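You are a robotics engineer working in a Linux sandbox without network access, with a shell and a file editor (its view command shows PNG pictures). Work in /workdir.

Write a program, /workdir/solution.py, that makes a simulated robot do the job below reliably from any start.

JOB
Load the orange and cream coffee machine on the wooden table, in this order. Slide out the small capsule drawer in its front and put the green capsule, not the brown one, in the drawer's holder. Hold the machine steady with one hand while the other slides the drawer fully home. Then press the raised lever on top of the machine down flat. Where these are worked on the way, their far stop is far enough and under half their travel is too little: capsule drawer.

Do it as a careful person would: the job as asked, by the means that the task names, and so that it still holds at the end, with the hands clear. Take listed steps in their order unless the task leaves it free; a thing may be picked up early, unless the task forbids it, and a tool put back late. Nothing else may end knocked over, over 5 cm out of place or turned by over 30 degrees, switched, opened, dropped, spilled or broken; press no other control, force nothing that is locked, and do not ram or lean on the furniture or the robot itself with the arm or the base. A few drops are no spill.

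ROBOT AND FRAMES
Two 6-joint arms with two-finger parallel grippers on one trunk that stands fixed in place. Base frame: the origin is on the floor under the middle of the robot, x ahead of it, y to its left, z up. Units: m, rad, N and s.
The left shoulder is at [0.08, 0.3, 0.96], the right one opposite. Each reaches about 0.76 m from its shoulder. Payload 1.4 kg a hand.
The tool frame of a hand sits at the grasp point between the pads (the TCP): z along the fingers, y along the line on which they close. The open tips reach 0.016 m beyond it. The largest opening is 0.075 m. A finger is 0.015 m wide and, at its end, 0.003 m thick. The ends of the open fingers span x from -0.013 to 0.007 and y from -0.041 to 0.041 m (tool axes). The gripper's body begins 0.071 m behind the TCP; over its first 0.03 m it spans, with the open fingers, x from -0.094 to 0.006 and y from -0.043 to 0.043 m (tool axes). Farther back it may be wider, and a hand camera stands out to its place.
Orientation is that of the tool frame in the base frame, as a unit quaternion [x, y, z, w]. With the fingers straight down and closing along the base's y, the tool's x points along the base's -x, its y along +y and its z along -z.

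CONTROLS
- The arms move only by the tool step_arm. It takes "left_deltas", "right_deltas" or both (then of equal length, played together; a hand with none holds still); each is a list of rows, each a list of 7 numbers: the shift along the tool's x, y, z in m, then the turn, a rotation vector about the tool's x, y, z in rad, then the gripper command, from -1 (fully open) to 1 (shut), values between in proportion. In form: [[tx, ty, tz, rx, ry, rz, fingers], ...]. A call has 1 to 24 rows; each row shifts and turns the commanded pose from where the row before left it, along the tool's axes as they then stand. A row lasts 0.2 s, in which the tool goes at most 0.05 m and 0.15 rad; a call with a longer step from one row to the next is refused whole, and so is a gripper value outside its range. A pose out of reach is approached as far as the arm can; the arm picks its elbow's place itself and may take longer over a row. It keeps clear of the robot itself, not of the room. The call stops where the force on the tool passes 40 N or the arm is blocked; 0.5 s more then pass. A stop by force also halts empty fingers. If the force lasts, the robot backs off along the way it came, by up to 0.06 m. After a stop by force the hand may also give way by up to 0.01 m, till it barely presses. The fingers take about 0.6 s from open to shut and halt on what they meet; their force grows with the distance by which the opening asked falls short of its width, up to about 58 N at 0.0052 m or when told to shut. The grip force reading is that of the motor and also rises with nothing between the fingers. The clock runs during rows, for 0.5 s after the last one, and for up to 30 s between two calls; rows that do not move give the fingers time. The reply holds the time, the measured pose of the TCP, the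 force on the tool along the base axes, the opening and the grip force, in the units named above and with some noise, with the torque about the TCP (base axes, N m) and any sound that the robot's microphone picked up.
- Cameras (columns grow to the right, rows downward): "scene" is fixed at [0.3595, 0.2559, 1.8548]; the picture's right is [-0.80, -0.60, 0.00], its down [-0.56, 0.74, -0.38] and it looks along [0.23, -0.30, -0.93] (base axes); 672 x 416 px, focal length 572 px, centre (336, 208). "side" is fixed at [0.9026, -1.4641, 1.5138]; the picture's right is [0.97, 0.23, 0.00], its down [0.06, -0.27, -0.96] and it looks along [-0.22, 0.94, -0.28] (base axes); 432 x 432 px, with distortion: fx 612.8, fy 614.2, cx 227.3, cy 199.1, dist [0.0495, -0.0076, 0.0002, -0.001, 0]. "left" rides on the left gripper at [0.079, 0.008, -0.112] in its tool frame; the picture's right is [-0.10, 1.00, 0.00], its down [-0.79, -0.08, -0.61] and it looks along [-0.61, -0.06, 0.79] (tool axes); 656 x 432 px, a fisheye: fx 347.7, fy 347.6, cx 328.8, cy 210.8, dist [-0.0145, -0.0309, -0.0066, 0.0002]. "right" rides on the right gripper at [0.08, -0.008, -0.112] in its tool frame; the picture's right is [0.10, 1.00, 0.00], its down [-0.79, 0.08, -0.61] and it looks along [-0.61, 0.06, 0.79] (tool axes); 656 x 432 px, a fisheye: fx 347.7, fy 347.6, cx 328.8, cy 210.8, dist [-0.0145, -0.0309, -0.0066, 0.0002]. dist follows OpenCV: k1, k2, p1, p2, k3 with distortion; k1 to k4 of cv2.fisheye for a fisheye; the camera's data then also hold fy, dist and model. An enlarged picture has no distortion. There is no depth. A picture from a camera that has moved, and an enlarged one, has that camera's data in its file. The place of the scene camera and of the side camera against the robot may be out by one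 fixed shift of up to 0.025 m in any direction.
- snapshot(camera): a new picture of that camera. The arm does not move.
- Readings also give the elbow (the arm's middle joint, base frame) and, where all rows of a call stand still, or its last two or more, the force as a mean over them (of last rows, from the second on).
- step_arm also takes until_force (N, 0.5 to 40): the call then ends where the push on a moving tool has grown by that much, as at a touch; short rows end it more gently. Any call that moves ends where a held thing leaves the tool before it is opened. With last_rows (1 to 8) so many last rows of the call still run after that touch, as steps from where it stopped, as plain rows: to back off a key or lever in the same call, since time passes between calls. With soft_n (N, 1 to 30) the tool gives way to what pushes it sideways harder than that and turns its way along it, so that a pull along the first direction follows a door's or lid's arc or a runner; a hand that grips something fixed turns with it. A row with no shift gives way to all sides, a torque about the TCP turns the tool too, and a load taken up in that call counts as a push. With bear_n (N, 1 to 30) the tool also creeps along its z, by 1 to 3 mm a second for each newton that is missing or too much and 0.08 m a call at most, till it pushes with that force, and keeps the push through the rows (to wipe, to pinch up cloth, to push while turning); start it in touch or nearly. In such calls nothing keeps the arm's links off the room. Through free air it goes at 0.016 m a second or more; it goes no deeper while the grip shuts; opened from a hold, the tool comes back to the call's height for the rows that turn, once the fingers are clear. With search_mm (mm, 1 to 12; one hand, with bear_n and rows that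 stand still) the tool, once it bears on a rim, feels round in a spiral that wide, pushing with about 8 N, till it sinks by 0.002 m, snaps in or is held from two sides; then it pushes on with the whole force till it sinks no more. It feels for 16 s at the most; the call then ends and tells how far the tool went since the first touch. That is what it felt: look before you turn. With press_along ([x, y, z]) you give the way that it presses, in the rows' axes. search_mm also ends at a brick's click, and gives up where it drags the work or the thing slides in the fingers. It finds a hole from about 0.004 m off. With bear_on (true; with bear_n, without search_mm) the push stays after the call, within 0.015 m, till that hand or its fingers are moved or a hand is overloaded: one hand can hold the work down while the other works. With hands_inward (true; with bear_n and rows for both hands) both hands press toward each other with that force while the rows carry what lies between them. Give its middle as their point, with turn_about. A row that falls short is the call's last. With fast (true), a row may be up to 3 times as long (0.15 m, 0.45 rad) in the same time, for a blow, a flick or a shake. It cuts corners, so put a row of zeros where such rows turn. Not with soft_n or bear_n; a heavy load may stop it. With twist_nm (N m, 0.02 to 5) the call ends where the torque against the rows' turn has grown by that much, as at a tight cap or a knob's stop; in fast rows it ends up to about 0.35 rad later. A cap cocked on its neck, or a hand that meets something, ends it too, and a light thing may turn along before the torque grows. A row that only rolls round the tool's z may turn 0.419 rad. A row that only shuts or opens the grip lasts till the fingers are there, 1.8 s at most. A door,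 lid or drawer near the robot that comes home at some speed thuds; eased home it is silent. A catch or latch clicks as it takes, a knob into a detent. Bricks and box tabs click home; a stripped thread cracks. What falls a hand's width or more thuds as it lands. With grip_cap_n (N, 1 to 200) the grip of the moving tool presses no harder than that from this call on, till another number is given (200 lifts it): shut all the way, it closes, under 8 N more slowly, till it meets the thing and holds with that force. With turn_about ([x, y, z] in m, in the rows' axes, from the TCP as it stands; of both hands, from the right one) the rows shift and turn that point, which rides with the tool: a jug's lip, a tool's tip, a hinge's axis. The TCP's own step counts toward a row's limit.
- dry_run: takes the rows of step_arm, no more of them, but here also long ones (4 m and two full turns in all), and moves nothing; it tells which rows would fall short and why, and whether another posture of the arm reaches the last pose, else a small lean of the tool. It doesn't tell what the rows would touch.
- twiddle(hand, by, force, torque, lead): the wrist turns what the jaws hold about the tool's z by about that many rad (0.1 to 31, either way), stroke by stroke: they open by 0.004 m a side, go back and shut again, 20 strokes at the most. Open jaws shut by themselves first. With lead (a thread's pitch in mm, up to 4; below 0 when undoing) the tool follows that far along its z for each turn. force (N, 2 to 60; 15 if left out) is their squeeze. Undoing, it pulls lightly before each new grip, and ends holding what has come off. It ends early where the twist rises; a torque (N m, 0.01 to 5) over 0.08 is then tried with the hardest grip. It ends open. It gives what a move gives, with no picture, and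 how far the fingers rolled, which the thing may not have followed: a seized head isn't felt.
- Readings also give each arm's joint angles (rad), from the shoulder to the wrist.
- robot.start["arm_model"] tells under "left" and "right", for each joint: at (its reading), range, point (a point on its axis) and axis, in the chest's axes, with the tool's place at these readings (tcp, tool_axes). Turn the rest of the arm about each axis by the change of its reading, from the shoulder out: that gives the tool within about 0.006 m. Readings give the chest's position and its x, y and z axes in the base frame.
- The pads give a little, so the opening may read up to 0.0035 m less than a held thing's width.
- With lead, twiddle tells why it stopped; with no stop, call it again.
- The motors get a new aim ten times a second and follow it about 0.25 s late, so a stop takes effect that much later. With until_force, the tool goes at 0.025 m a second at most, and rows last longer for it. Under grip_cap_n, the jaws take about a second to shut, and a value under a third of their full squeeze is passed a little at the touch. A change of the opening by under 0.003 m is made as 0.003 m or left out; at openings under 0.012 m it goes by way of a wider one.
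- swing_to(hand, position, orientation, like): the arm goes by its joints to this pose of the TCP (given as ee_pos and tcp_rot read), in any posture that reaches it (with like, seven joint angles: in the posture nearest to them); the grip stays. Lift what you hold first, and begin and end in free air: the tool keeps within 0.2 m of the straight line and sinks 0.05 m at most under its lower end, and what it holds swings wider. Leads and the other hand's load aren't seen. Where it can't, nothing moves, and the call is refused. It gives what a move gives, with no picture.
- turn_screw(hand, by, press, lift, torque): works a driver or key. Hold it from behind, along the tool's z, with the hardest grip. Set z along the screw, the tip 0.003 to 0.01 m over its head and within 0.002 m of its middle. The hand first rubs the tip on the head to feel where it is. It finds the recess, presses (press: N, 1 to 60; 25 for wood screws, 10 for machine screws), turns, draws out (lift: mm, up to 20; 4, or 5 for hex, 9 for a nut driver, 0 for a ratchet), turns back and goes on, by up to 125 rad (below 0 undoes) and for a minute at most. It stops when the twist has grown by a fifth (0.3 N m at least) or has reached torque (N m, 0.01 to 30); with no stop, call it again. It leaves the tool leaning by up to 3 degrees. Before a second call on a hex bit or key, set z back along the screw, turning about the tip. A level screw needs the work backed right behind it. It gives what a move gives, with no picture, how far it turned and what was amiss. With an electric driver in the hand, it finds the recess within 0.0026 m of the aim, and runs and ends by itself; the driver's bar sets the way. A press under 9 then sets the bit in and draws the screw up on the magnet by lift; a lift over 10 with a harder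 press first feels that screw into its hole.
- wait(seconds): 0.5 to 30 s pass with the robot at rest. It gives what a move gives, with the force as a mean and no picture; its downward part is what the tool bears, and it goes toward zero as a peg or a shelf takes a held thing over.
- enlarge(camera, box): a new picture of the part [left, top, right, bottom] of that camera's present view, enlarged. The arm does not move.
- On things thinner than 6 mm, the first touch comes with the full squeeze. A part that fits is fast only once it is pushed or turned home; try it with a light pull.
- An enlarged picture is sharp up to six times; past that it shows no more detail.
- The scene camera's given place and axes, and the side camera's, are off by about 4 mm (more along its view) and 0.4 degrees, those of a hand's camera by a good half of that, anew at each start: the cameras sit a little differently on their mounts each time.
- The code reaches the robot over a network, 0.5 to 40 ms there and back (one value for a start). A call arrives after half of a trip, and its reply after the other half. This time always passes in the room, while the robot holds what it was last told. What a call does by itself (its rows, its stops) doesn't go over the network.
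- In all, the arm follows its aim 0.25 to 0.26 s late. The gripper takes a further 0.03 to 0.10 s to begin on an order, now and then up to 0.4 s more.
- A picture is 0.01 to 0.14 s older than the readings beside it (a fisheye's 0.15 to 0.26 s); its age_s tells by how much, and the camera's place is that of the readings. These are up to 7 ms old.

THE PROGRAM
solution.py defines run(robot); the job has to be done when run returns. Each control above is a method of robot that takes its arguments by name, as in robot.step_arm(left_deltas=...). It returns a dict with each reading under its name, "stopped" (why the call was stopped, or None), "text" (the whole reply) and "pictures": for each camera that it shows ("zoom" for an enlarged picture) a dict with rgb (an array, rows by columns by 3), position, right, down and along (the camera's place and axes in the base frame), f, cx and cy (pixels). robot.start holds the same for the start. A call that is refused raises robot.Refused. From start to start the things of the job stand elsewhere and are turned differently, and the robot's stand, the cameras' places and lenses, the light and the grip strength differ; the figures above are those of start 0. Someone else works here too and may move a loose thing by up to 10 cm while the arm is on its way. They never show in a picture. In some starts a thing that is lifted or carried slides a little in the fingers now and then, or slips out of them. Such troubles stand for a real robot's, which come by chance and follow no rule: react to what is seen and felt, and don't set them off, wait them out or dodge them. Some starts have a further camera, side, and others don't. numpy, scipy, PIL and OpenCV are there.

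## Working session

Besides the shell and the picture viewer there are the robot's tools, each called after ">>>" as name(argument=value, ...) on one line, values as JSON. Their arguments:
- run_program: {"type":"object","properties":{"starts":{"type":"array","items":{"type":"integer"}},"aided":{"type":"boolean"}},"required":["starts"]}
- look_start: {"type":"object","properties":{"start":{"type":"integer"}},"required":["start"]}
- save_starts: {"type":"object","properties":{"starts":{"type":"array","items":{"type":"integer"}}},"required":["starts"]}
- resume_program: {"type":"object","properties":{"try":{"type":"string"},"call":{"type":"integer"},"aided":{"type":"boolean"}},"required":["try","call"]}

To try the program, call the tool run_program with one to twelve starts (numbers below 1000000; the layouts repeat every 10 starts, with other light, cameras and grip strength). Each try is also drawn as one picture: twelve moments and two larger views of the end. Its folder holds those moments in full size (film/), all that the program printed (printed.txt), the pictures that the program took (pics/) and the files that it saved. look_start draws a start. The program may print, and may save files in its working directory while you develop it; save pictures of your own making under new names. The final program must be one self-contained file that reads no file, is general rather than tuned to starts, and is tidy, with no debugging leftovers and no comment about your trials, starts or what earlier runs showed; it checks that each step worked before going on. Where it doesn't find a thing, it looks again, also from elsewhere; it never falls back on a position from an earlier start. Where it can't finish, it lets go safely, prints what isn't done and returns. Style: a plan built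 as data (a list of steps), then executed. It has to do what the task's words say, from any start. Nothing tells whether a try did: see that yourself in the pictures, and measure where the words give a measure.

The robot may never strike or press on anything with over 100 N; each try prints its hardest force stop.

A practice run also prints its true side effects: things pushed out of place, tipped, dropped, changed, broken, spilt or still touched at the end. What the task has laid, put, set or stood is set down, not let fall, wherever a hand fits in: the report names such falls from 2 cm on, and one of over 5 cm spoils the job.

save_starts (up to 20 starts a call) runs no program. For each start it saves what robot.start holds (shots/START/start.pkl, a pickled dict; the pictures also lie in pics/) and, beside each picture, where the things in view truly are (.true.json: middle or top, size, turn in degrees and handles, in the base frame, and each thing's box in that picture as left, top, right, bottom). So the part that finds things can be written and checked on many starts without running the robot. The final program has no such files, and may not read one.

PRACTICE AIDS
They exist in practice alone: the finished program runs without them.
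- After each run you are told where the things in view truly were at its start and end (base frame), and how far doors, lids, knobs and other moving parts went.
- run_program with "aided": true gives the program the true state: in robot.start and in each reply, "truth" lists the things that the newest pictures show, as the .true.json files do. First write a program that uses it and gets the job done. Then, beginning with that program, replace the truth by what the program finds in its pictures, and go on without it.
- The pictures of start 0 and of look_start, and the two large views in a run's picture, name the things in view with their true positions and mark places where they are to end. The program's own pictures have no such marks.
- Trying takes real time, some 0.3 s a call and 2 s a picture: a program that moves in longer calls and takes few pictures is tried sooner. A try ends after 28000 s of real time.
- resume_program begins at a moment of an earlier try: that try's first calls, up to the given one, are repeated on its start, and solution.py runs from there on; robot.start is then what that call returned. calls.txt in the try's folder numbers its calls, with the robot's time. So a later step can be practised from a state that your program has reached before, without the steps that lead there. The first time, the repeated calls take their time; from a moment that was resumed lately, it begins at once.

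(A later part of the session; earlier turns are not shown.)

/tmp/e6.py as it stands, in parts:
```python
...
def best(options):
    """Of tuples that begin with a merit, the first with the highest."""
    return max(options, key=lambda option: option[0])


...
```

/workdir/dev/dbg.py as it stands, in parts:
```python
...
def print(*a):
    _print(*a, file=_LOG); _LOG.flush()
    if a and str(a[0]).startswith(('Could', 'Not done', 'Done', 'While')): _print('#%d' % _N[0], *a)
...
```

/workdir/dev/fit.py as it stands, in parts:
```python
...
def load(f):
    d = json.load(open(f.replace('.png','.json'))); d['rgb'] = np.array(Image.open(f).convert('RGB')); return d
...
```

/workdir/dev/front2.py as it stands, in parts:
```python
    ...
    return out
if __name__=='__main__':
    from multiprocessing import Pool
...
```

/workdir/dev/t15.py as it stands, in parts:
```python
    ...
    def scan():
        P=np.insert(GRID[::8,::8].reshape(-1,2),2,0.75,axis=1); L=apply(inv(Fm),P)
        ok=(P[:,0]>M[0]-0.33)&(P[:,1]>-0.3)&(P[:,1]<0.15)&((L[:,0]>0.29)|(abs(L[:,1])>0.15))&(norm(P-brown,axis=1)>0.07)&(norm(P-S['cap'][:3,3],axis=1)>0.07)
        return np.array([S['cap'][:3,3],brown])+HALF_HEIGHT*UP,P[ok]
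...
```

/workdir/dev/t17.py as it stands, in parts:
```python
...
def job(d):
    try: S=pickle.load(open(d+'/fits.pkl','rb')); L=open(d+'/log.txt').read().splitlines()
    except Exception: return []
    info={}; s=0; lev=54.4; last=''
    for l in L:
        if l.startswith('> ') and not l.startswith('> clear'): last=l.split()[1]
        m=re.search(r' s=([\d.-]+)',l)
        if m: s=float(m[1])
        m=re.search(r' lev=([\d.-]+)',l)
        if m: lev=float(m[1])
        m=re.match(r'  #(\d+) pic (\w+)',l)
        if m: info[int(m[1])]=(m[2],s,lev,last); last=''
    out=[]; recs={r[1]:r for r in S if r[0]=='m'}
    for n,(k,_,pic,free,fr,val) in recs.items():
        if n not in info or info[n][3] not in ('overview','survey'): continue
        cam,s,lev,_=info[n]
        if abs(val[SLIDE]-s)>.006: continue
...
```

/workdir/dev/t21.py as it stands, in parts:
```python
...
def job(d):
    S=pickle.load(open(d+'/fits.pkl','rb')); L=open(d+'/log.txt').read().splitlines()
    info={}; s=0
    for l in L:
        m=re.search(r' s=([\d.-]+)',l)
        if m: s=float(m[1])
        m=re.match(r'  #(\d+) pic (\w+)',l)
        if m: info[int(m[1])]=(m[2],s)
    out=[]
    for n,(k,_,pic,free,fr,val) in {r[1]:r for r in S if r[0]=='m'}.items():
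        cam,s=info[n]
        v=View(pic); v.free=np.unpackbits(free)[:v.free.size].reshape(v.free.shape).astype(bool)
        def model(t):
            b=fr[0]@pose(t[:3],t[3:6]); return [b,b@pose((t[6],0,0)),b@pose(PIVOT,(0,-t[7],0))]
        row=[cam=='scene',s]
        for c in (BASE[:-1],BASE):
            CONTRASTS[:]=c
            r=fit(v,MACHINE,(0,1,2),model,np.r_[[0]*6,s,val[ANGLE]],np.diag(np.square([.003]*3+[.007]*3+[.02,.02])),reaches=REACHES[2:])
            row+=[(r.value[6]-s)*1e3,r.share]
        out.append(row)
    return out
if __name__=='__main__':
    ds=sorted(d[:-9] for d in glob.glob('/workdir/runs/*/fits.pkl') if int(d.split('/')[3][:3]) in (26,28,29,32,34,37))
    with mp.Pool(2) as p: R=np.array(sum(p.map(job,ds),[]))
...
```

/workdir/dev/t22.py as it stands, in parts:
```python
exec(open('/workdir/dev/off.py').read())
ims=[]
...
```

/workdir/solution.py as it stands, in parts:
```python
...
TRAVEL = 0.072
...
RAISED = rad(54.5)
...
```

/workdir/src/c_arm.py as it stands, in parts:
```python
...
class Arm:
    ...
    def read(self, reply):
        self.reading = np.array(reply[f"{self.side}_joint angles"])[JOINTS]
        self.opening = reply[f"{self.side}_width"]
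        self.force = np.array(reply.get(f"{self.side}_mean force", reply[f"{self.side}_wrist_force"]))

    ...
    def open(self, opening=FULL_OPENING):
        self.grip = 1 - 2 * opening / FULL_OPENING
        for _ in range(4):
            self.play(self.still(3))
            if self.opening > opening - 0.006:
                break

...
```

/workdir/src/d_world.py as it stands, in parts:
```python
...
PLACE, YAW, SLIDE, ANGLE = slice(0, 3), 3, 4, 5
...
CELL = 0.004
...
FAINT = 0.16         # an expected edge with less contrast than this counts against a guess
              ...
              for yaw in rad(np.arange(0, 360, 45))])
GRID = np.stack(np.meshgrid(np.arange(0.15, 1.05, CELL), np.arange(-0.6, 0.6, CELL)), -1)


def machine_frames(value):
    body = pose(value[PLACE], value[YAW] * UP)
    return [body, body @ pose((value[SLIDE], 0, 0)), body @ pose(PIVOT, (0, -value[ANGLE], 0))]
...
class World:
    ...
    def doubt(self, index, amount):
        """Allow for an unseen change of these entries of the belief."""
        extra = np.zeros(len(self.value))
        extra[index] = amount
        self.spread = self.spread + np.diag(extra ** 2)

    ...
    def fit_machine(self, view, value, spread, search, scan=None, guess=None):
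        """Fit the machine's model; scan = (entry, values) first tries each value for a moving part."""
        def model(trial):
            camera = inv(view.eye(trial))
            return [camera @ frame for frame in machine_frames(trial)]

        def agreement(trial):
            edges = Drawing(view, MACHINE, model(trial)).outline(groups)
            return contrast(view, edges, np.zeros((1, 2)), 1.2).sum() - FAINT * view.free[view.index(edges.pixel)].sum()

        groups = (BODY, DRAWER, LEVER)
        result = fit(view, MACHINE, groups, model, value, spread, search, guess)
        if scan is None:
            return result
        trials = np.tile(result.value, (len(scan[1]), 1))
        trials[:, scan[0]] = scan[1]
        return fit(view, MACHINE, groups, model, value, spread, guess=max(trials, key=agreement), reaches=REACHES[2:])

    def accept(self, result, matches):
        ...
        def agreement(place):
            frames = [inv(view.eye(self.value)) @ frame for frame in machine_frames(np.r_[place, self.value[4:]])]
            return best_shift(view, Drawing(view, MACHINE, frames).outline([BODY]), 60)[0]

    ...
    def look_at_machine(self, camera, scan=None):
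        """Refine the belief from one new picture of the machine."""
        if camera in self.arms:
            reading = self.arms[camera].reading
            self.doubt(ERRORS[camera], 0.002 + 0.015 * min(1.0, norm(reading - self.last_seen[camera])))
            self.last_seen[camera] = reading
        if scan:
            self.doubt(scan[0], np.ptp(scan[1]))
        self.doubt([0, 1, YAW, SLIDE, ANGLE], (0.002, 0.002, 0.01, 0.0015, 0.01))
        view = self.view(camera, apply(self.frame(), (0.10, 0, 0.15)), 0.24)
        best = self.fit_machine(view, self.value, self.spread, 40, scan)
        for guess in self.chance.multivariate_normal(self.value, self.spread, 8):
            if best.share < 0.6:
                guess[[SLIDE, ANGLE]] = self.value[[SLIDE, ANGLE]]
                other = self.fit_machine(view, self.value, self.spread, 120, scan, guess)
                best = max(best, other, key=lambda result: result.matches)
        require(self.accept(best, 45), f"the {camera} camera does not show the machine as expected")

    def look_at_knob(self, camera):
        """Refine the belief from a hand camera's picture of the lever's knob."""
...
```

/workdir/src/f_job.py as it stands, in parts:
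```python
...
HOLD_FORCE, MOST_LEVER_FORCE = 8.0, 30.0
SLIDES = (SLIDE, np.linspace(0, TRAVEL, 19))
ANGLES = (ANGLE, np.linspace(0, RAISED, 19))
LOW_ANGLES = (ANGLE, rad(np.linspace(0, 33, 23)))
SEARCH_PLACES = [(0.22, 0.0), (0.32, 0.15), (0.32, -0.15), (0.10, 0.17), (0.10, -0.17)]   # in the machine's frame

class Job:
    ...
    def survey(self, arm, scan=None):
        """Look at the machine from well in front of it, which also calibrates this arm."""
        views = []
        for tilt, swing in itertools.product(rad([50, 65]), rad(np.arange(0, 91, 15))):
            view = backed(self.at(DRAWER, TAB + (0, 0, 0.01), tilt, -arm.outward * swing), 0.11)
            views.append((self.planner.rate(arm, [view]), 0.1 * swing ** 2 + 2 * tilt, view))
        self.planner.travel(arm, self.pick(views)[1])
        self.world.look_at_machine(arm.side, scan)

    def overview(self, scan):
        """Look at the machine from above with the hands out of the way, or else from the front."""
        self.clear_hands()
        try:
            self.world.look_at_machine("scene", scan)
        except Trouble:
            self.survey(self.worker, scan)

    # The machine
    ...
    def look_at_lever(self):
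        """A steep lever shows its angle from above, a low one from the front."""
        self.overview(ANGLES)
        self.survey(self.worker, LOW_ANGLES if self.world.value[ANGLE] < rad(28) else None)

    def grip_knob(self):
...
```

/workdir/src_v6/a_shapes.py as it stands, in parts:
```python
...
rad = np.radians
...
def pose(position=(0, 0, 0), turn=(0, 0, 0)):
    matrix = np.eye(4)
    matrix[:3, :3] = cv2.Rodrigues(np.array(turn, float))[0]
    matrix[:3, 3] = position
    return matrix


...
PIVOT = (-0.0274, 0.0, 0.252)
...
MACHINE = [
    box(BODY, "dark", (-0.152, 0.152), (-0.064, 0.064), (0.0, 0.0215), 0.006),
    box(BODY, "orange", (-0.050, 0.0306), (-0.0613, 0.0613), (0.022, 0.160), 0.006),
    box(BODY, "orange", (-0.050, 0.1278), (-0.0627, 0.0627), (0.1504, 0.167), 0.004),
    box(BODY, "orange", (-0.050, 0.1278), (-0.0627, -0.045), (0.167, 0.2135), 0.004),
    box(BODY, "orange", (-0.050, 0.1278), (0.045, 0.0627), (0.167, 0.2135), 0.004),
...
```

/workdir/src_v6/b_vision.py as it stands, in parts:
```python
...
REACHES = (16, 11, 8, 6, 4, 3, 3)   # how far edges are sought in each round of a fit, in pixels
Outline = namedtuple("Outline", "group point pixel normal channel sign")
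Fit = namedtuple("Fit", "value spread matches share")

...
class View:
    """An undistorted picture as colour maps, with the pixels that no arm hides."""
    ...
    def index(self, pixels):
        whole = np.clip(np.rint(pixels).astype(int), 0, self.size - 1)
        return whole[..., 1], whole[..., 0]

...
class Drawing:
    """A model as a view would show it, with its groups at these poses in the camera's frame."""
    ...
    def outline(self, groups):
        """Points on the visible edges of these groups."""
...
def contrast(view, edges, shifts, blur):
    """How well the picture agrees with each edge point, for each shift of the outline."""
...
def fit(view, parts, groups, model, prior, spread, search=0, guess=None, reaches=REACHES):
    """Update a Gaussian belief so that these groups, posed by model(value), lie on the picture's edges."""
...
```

View /workdir/view/a.png

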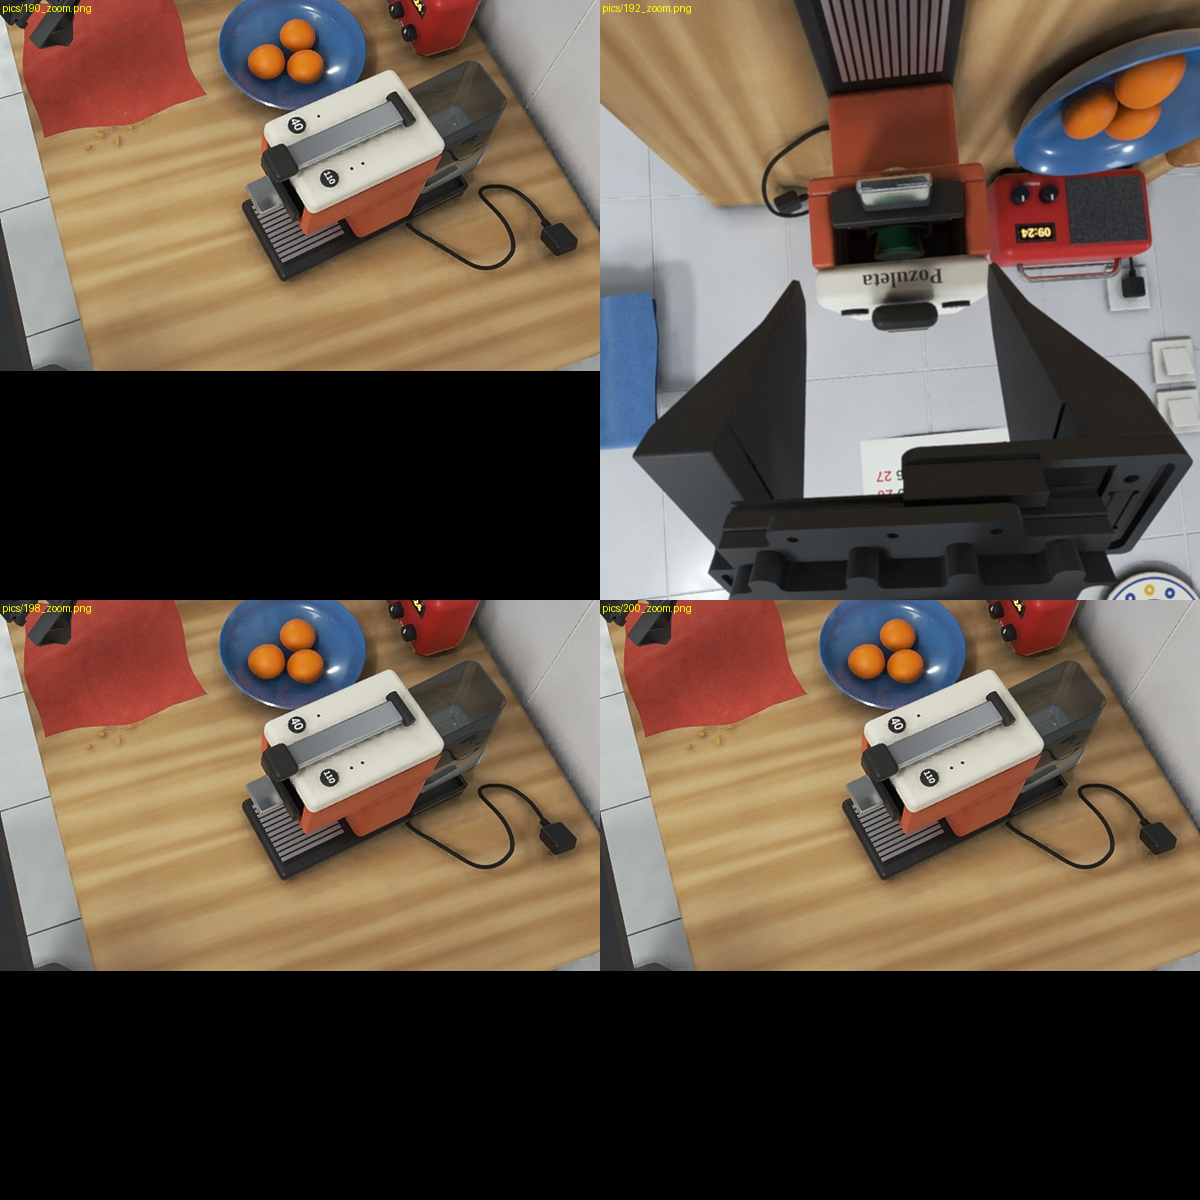

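```bash
cd /workdir && cat > dev/t23.py <<'EOF'
exec(open('/workdir/dev/off.py').read())
import re, multiprocessing as mp
A=rad(np.linspace(0,54.5,37))
def job(d):
    S=pickle.load(open(d+'/fits.pkl','rb')); L=open(d+'/log.txt').read().splitlines()
    info={}; lev=None; last=''; pressed=False
    for l in L:
        m=re.search(r' lev=([\d.-]+)',l)
        if m: lev=float(m[1])
        if l.startswith('>'): last=l.split()[1]
        if l.startswith('> press_lever'): pressed=True
        m=re.match(r'  #(\d+) pic (\w+)',l)
        if m:
            info[int(m[1])]=(m[2],lev,last,pressed); last=''
    out=[]
    for n,(k,_,pic,free,fr,val) in {r[1]:r for r in S if r[0]=='m'}.items():
        cam,lev,last,pressed=info[n]
        if not pressed or not (cam=='scene' or last=='survey'): continue
        v=View(pic); v.free=np.unpackbits(free)[:v.free.size].reshape(v.free.shape).astype(bool)
        sc=[];cnt=[]
        for a in A:
            e=Drawing(v,MACHINE,[fr[0],fr[1],fr[0]@pose(PIVOT,(0,-a,0))]).outline((0,1,2))
            sc.append(contrast(v,e,np.zeros((1,2)),1.2).sum()-FAINT*v.free[v.index(e.pixel)].sum())
            cnt.append((v.free[v.index(e.pixel)]&(e.group==2)).sum())
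        out.append((d,n,cam,lev,np.degrees(val[ANGLE]),np.array(sc),np.array(cnt)))
    return out
if __name__=='__main__':
    ds=sorted(d[:-9] for d in glob.glob('/workdir/runs/*/fits.pkl'))
    with mp.Pool(2) as p: R=sum(p.map(job,ds),[])
    pickle.dump(R,open('/workdir/dev/lev.pkl','wb')); print(len(R))
EOF
time python3 dev/t23.py
cat > dev/t24.py <<'EOF'
import pickle,numpy as np
np.set_printoptions(precision=1,suppress=True,linewidth=220)
R=pickle.load(open('/workdir/dev/lev.pkl','rb')); A=np.linspace(0,54.5,37)
for scene in (1,0):
  for name,lo,hi in (('flat',-9,5),('mid',5,45),('raised',45,70)):
    X=[r for r in R if (r[2]=='scene')==scene and lo<(r[3] if r[3] is not None else r[4])<=hi]
    if not X: continue
    t=np.array([r[3] if r[3] is not None else r[4] for r in X])
    marg=np.array([r[5][abs(A-a)<6].max()-r[5][abs(A-a)>14].max() for r,a in zip(X,t)])
    print('scene' if scene else 'front',name,len(X),'margin pct',np.percentile(marg,[0,2,5,25,50,100]),'wrong',(marg<0).sum())
    for k in np.argsort(marg)[:5]: print('    ',X[k][0][-14:],X[k][1],t[k].round(1),'best',A[X[k][5].argmax()].round(1),marg[k].round(1),X[k][6][::6], (X[k][5]-X[k][5].max())[::3])
EOF
python3 dev/t24.py
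```

```text
271
scene flat 73 margin pct [-0.4 -0.1  0.4  1.3  2.4  6.2] wrong 2
     s/032_start419 153 0.4 best 13.6 -0.4 [18 20 16 21 21 21 20] [-1.6 -0.7 -2.1  0.  -0.8 -2.7 -5.7 -3.7 -3.2 -3.  -2.9 -2.9 -2.9]
     s/024_start200 194 -0.0 best 6.1 -0.4 [18 16 18 22 22 21 20] [-1.6 -1.  -0.6 -0.5 -1.1 -3.3 -5.5 -4.5 -3.9 -3.6 -3.6 -3.7 -3.6]
     s/028_start368 151 -0.0 best 4.5 0.2 [18 16 18 20 20 20 20] [-2.1  0.  -0.  -0.4 -0.6 -2.2 -3.3 -2.5 -3.  -2.7 -2.7 -2.6 -2.7]
     s/019_start115 155 0.5 best 1.5 0.3 [18 17 19 20 17 18 19] [-0.1 -0.8 -3.  -4.  -4.7 -7.6 -8.7 -7.2 -6.  -4.2 -2.  -1.8 -0.3]
     s/023_start154 191 0.6 best 10.6 0.4 [ 9 12 16 14 15 14 13] [-0.4 -0.2 -0.5 -0.3 -2.9 -5.6 -3.7 -3.3 -3.  -3.1 -2.8 -2.9 -2.9]
scene mid 1 margin pct [6.2 6.2 6.2 6.2 6.2 6.2] wrong 0
     uns/014_start3 112 26.3 best 25.7 6.2 [14 12 14 15 12 15 14] [-6.7 -6.2 -6.2 -6.7 -4.4 -2.9 -0.7 -4.7 -6.4 -6.4 -6.2 -6.5 -6.2]
scene raised 67 margin pct [2.5 3.  3.3 3.6 4.  8. ] wrong 0
     /062_start5565 111 54.4 best 54.5 2.5 [11 11 15 15 12 14 14] [-6.3 -7.7 -7.8 -6.2 -6.5 -9.7 -7.  -4.4 -3.5 -1.7 -2.  -3.4  0. ]
     s/019_start108 110 54.4 best 54.5 3.0 [17 16 21 17 19 18 17] [-3.  -4.8 -4.5 -5.  -5.6 -4.2 -4.1 -4.2 -4.1 -3.8 -3.7 -3.1  0. ]
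     s/037_start612 121 54.4 best 54.5 3.2 [10 11 14 13 14 13 13] [-3.2 -3.3 -3.7 -4.4 -4.9 -4.9 -4.4 -4.3 -3.6 -3.2 -3.9 -3.9  0. ]
     s/051_start888 148 54.4 best 54.5 3.2 [13 10 16 15 15 15 13] [-3.2 -5.1 -5.1 -5.6 -5.5 -4.4 -4.7 -4.  -3.8 -3.8 -3.8 -3.1  0. ]
     s/037_start603 109 54.4 best 54.5 3.3 [12 11 16 12 14 14 12] [-3.3 -5.1 -4.9 -5.6 -5.3 -4.  -4.1 -4.8 -4.5 -3.8 -3.7 -4.   0. ]
front flat 64 margin pct [ 3.8  4.8  5.1  6.7  7.4 10.1] wrong 0
     s/034_start566 154 0.7 best 1.5 3.8 [18 23 24 26 15 12 12] [-0.4 -5.6 -5.5 -5.7 -5.8 -4.7 -6.1 -5.7 -4.6 -3.8 -3.8 -3.8 -3.8]
     uns/026_start3 153 0.4 best 0.0 4.8 [18 21 25 19 14 12 12] [ 0.  -6.1 -6.8 -7.1 -6.9 -7.1 -6.  -5.6 -5.3 -4.8 -4.9 -4.8 -4.8]
     uns/021_start3 157 0.6 best 0.0 4.9 [18 21 23 18 13 11 11] [ 0.  -6.4 -7.  -6.7 -6.9 -7.1 -6.  -5.8 -5.4 -4.9 -4.9 -5.  -4.9]
     ns/019_start83 151 0.5 best 0.0 5.0 [18 22 23 26 16 12 12] [ 0.  -7.1 -7.  -7.3 -6.8 -7.6 -7.8 -6.  -6.  -5.  -5.3 -5.4 -5. ]
     /051_start1040 156 0.8 best 0.0 5.5 [20 23 25 26 18 13 12] [ 0.  -7.5 -7.7 -7.5 -7.9 -7.9 -8.  -7.  -6.7 -6.4 -5.9 -5.7 -5.7]
front raised 66 margin pct [-1.  -0.4  0.   0.3  0.5  1.3] wrong 2
     s/051_start810 136 54.4 best 1.5 -1.0 [19 17 17 17  6  4  3] [-2.7 -3.5 -3.2 -2.7 -3.2 -3.2 -3.2 -2.6 -1.5 -1.3 -1.1 -1.  -1. ]
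     s/029_start370 114 54.4 best 1.5 -0.5 [19 17 15 16  7  4  2] [-2.2 -2.8 -3.  -2.6 -2.5 -2.7 -3.3 -4.  -1.1 -0.4 -0.6 -0.5 -0.5]
     uns/012_start8 4 54.3 best 36.3 0.0 [20 20 22 17 10 10 10] [-7.4 -1.6 -2.6 -2.2 -3.  -4.2 -1.3 -0.7  0.   0.   0.   0.   0. ]
     ns/018_start64 110 54.4 best 39.4 0.0 [18 22 24 27 14 12 12] [-7.5 -5.  -2.6 -2.8 -2.4 -2.4 -2.4 -1.3 -0.4  0.   0.   0.   0. ]
     s/051_start866 112 54.4 best 39.4 0.0 [18 22 25 20 14 11 11] [-7.5 -4.8 -2.6 -2.6 -2.6 -2.8 -1.3 -1.  -0.2  0.  -0.3  0.  -0.3]
real	0m43.773s
user	1m13.926s
sys	0m2.713s
```

```bash
cd /workdir && cat > dev/t25.py <<'EOF'
exec(open('/workdir/dev/off.py').read())
np.set_printoptions(precision=1,suppress=True,linewidth=220)
R=pickle.load(open('/workdir/dev/lev.pkl','rb')); A=np.linspace(0,54.5,37)
P=[(a,b) for a,b in zip(R,R[1:]) if a[0]==b[0] and a[2]=='scene' and b[2]!='scene' and b[1]-a[1]<5]
for name,lo,hi in (('flat',-9,5),('mid',5,45),('raised',45,70)):
    X=[(a,b,a[3] if a[3] is not None else b[4]) for a,b in P]; X=[x for x in X if lo<x[2]<=hi]
    if not X: continue
    s=[a[5]+b[5] for a,b,t in X]
    marg=np.array([v[abs(A-t)<3].max()-v[abs(A-t)>4.5].max() for v,(a,b,t) in zip(s,X)])
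    print(name,len(X),'joint margin',np.percentile(marg,[0,2,5,25,50,100]),'worst pick error',max(abs(A[v.argmax()]-x[2]) for v,x in zip(s,X)).round(1))
# start 5565
S={r[1]:r for r in pickle.load(open('/workdir/runs/062_start5565/fits.pkl','rb')) if r[0]=='m'}
def load(n):
    p=json.load(open(f'/workdir/runs/061_start5565/pics/{n}_zoom.json')); p['rgb']=np.array(Image.open(f'/workdir/runs/061_start5565/pics/{n}_zoom.png').convert('RGB')); return p
def curve(n,ref):
    p=load(n); v=View(p); _,_,pic,free,fr,val=S[ref]
    f=np.unpackbits(free)[:pic['rgb'].shape[0]*pic['rgb'].shape[1]].reshape(pic['rgb'].shape[:2]).astype(bool)
    if f.shape==v.free.shape: v.free=f
    def model(t):
        b=fr[0]@pose(t[:3],t[3:6]); return [b,b,b@pose(PIVOT,(0,-t[6],0))]
    r=fit(v,MACHINE,(0,1,2),model,np.zeros(7),np.diag(np.square([.01]*3+[.03]*3+[.02])),60)
    sc=[]
    for a in A:
        e=Drawing(v,MACHINE,model(np.r_[r.value[:6],rad(a)])).outline((0,1,2))
        sc.append(contrast(v,e,np.zeros((1,2)),1.2).sum()-FAINT*v.free[v.index(e.pixel)].sum())
    sc=np.array(sc); print(n,r.matches,round(r.share,2),'best',A[sc.argmax()].round(1),(sc-sc.max())[::2]); return sc
f=curve(192,156)
for n in (190,198,200,210,222):
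    s=curve(n,154)+f; print('   joint',A[s.argmax()],(s[A<3].max()-s[A>4.5].max()).round(1))
EOF
python3 dev/t25.py
```

```text
flat 60 joint margin [ 6.   6.2  6.9  8.5  9.2 12.5] worst pick error 0.8
raised 61 joint margin [1.7 3.2 3.3 3.6 4.  6.6] worst pick error 0.1
192 125 0.67 best 0.0 [  0.  -11.1  -9.8 -10.4 -10.3  -9.9 -10.4 -10.   -7.2 -12.8  -9.3  -8.7  -8.2  -8.6  -7.9  -7.8  -7.7  -8.2  -7.9]
190 115 0.66 best 0.0 [ 0.  -1.7 -3.3 -4.4 -4.9 -5.7 -6.4 -9.7 -9.5 -7.2 -5.4 -5.3 -3.5 -2.7 -1.5 -0.8 -1.4 -3.3 -3.7]
   joint 0.0 8.6
198 109 0.63 best 1.5 [ -0.1  -1.7  -3.1  -4.6  -5.2  -5.9  -6.7  -9.8 -10.1  -7.2  -5.7  -5.4  -4.   -2.9  -1.7  -0.9  -0.9  -3.6  -4.4]
   joint 0.0 8.5
200 109 0.63 best 1.5 [ -0.   -1.6  -2.9  -4.5  -5.1  -5.9  -6.6  -9.7 -10.   -7.1  -5.6  -5.3  -3.9  -2.8  -1.6  -0.8  -0.8  -3.6  -4.3]
   joint 0.0 8.5
210 108 0.62 best 0.0 [  0.   -1.6  -2.9  -4.5  -5.1  -5.9  -6.7  -9.7 -10.1  -7.1  -5.6  -5.3  -3.9  -2.9  -1.6  -0.8  -0.9  -3.6  -4.4]
   joint 0.0 8.6
222 118 0.68 best 0.0 [ 0.  -1.6 -2.9 -4.5 -5.1 -5.8 -6.7 -9.8 -9.9 -7.  -5.7 -5.4 -3.9 -2.9 -1.6 -0.8 -0.9 -3.6 -4.4]
   joint 0.0 8.6
```

```bash
cd /workdir && cp -r src src_v7 && python3 - <<'EOF'
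def ed(f,*pairs):
    s=open(f).read()
    for a,b in pairs:
        assert s.count(a)==1,(f,a,s.count(a)); s=s.replace(a,b)
    open(f,'w').write(s)
ed('src/b_vision.py',
 ('Fit = namedtuple("Fit", "value spread matches share")','Fit = namedtuple("Fit", "value spread matches share votes", defaults=[0.0])'))
ed('src/d_world.py',
 ('''GRID = np.stack(np.meshgrid(np.arange(0.15, 1.05, CELL), np.arange(-0.6, 0.6, CELL)), -1)
''','''GRID = np.stack(np.meshgrid(np.arange(0.15, 1.05, CELL), np.arange(-0.6, 0.6, CELL)), -1)

# Values to try for a moving part's entry in the belief, with the votes that other views gave them.
Scan = namedtuple("Scan", "entry values votes", defaults=[0.0])
'''),
 ('''"""Fit the machine's model; scan = (entry, values) first tries each value for a moving part."""''',
  '''"""Fit the machine's model; with a scan, starting from the value that gets the most votes."""'''),
 ('''        trials = np.tile(result.value, (len(scan[1]), 1))
        trials[:, scan[0]] = scan[1]
        return fit(view, MACHINE, groups, model, value, spread, guess=max(trials, key=agreement), reaches=REACHES[2:])
''','''        trials = np.tile(result.value, (len(scan.values), 1))
        trials[:, scan.entry] = scan.values
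        votes = scan.votes + np.array([agreement(trial) for trial in trials])
        result = fit(view, MACHINE, groups, model, value, spread, guess=trials[votes.argmax()], reaches=REACHES[2:])
        return result._replace(votes=votes)
'''),
 ('''"""Refine the belief from one new picture of the machine."""''','''"""Refine the belief from one new picture of the machine. Gives the votes of the scan."""'''),
 ('self.doubt(scan[0], np.ptp(scan[1]))','self.doubt(scan.entry, np.ptp(scan.values))'),
 ('''camera does not show the machine as expected")
''','''camera does not show the machine as expected")
        return best.votes
'''))
ed('src/f_job.py',
 ('''SLIDES = (SLIDE, np.linspace(0, TRAVEL, 19))
ANGLES = (ANGLE, np.linspace(0, RAISED, 19))
LOW_ANGLES = (ANGLE, rad(np.linspace(0, 33, 23)))
''','''SLIDES = Scan(SLIDE, np.linspace(0, TRAVEL, 19))
ANGLES = Scan(ANGLE, np.linspace(0, RAISED, 37))
STEEP = rad(28)                             # from here on, the fingers hide the knob in the view from the front
'''),
 ('        self.world.look_at_machine(arm.side, scan)\n','        return self.world.look_at_machine(arm.side, scan)\n'),
 ('''            self.world.look_at_machine("scene", scan)
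        except Trouble:
            self.survey(self.worker, scan)
''','''            return self.world.look_at_machine("scene", scan)
        except Trouble:
            return self.survey(self.worker, scan)
'''),
 ('''        """A steep lever shows its angle from above, a low one from the front."""
        self.overview(ANGLES)
        self.survey(self.worker, LOW_ANGLES if self.world.value[ANGLE] < rad(28) else None)
''','''        """A steep lever shows its angle from above; if it may be low, the view from the front votes too."""
        expected = self.world.value[ANGLE]
        votes = self.overview(ANGLES)
        steep = min(expected, self.world.value[ANGLE]) > STEEP
        self.survey(self.worker, None if steep else ANGLES._replace(votes=votes))
'''))
EOF
sh dev/mk.sh && diff final_v7.py solution.py; python3 -m pyflakes solution.py 2>/dev/null; awk 'length>120' solution.py | wc -l; grep -n "LOW_ANGLES\|scan\[" solution.py; for d in runs/061_*; do echo $d $(ls $d/pics/*_zoom.png | wc -l) $(wc -l < $d/calls.txt) $(cat $d/printed.txt | head -3); done
```

```text
207c207
< Fit = namedtuple("Fit", "value spread matches share")
---
> Fit = namedtuple("Fit", "value spread matches share votes", defaults=[0.0])
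569a570,572
> # Values to try for a moving part's entry in the belief, with the votes that other views gave them.
> Scan = namedtuple("Scan", "entry values votes", defaults=[0.0])
> 
682c685
<         """Fit the machine's model; scan = (entry, values) first tries each value for a moving part."""
---
>         """Fit the machine's model; with a scan, starting from the value that gets the most votes."""
695,697c698,702
<         trials = np.tile(result.value, (len(scan[1]), 1))
<         trials[:, scan[0]] = scan[1]
<         return fit(view, MACHINE, groups, model, value, spread, guess=max(trials, key=agreement), reaches=REACHES[2:])
---
>         trials = np.tile(result.value, (len(scan.values), 1))
>         trials[:, scan.entry] = scan.values
>         votes = scan.votes + np.array([agreement(trial) for trial in trials])
>         result = fit(view, MACHINE, groups, model, value, spread, guess=trials[votes.argmax()], reaches=REACHES[2:])
>         return result._replace(votes=votes)
742c747
<         """Refine the belief from one new picture of the machine."""
---
>         """Refine the belief from one new picture of the machine. Gives the votes of the scan."""
748c753
<             self.doubt(scan[0], np.ptp(scan[1]))
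---
>             self.doubt(scan.entry, np.ptp(scan.values))
757a763
>         return best.votes
1122,1124c1128,1130
< SLIDES = (SLIDE, np.linspace(0, TRAVEL, 19))
< ANGLES = (ANGLE, np.linspace(0, RAISED, 19))
< LOW_ANGLES = (ANGLE, rad(np.linspace(0, 33, 23)))
---
> SLIDES = Scan(SLIDE, np.linspace(0, TRAVEL, 19))
> ANGLES = Scan(ANGLE, np.linspace(0, RAISED, 37))
> STEEP = rad(28)                             # from here on, the fingers hide the knob in the view from the front
1164c1170
<         self.world.look_at_machine(arm.side, scan)
---
>         return self.world.look_at_machine(arm.side, scan)
1170c1176
<             self.world.look_at_machine("scene", scan)
---
>             return self.world.look_at_machine("scene", scan)
1172c1178
<             self.survey(self.worker, scan)
---
>             return self.survey(self.worker, scan)
1480,1482c1486,1490
<         """A steep lever shows its angle from above, a low one from the front."""
<         self.overview(ANGLES)
<         self.survey(self.worker, LOW_ANGLES if self.world.value[ANGLE] < rad(28) else None)
---
>         """A steep lever shows its angle from above; if it may be low, the view from the front votes too."""
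>         expected = self.world.value[ANGLE]
>         votes = self.overview(ANGLES)
>         steep = min(expected, self.world.value[ANGLE]) > STEEP
>         self.survey(self.worker, None if steep else ANGLES._replace(votes=votes))
0
runs/061_start5010 37 150 Done: the capsule is in, the drawer is home and the lever is flat.
runs/061_start5121 39 161 Done: the capsule is in, the drawer is home and the lever is flat.
runs/061_start5232 37 157 Done: the capsule is in, the drawer is home and the lever is flat.
runs/061_start5343 37 152 Done: the capsule is in, the drawer is home and the lever is flat.
runs/061_start5454 37 152 Done: the capsule is in, the drawer is home and the lever is flat.
runs/061_start5565 57 197 Could not press the lever flat: the lever stands at 48 degrees. Could not press the lever flat: the left camera does not show the lever's knob. Could not press the lever flat: the left camera does not show the lever's knob.
runs/061_start5676 37 157 Done: the capsule is in, the drawer is home and the lever is flat.
runs/061_start5787 37 151 Done: the capsule is in, the drawer is home and the lever is flat.
runs/061_start5898 37 155 Done: the capsule is in, the drawer is home and the lever is flat.
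runs/061_start5909 37 154 Done: the capsule is in, the drawer is home and the lever is flat.
runs/061_start6020 39 167 Done: the capsule is in, the drawer is home and the lever is flat.
runs/061_start6133 37 161 Done: the capsule is in, the drawer is home and the lever is flat.
```

```bash
cd /workdir && cp solution.py final_v8.py && ls runs | sed 's/.*start//' | sort -n | uniq | tr '\n' ' ' | tail -c 400
```

```text
240 257 266 276 281 292 304 310 322 333 345 368 370 383 394 407 419 500 511 522 533 544 555 566 577 588 599 600 603 604 608 612 613 700 711 722 733 744 755 766 777 788 799 802 810 821 833 844 855 866 877 888 899 922 937 1040 1151 1262 1373 1484 1595 1606 1717 1828 1939 2043 2156 3010 3121 3232 3343 3454 3565 3676 3787 3898 3909 4020 4138 5010 5121 5232 5343 5454 5565 5676 5787 5898 5909 6020 6133 
```

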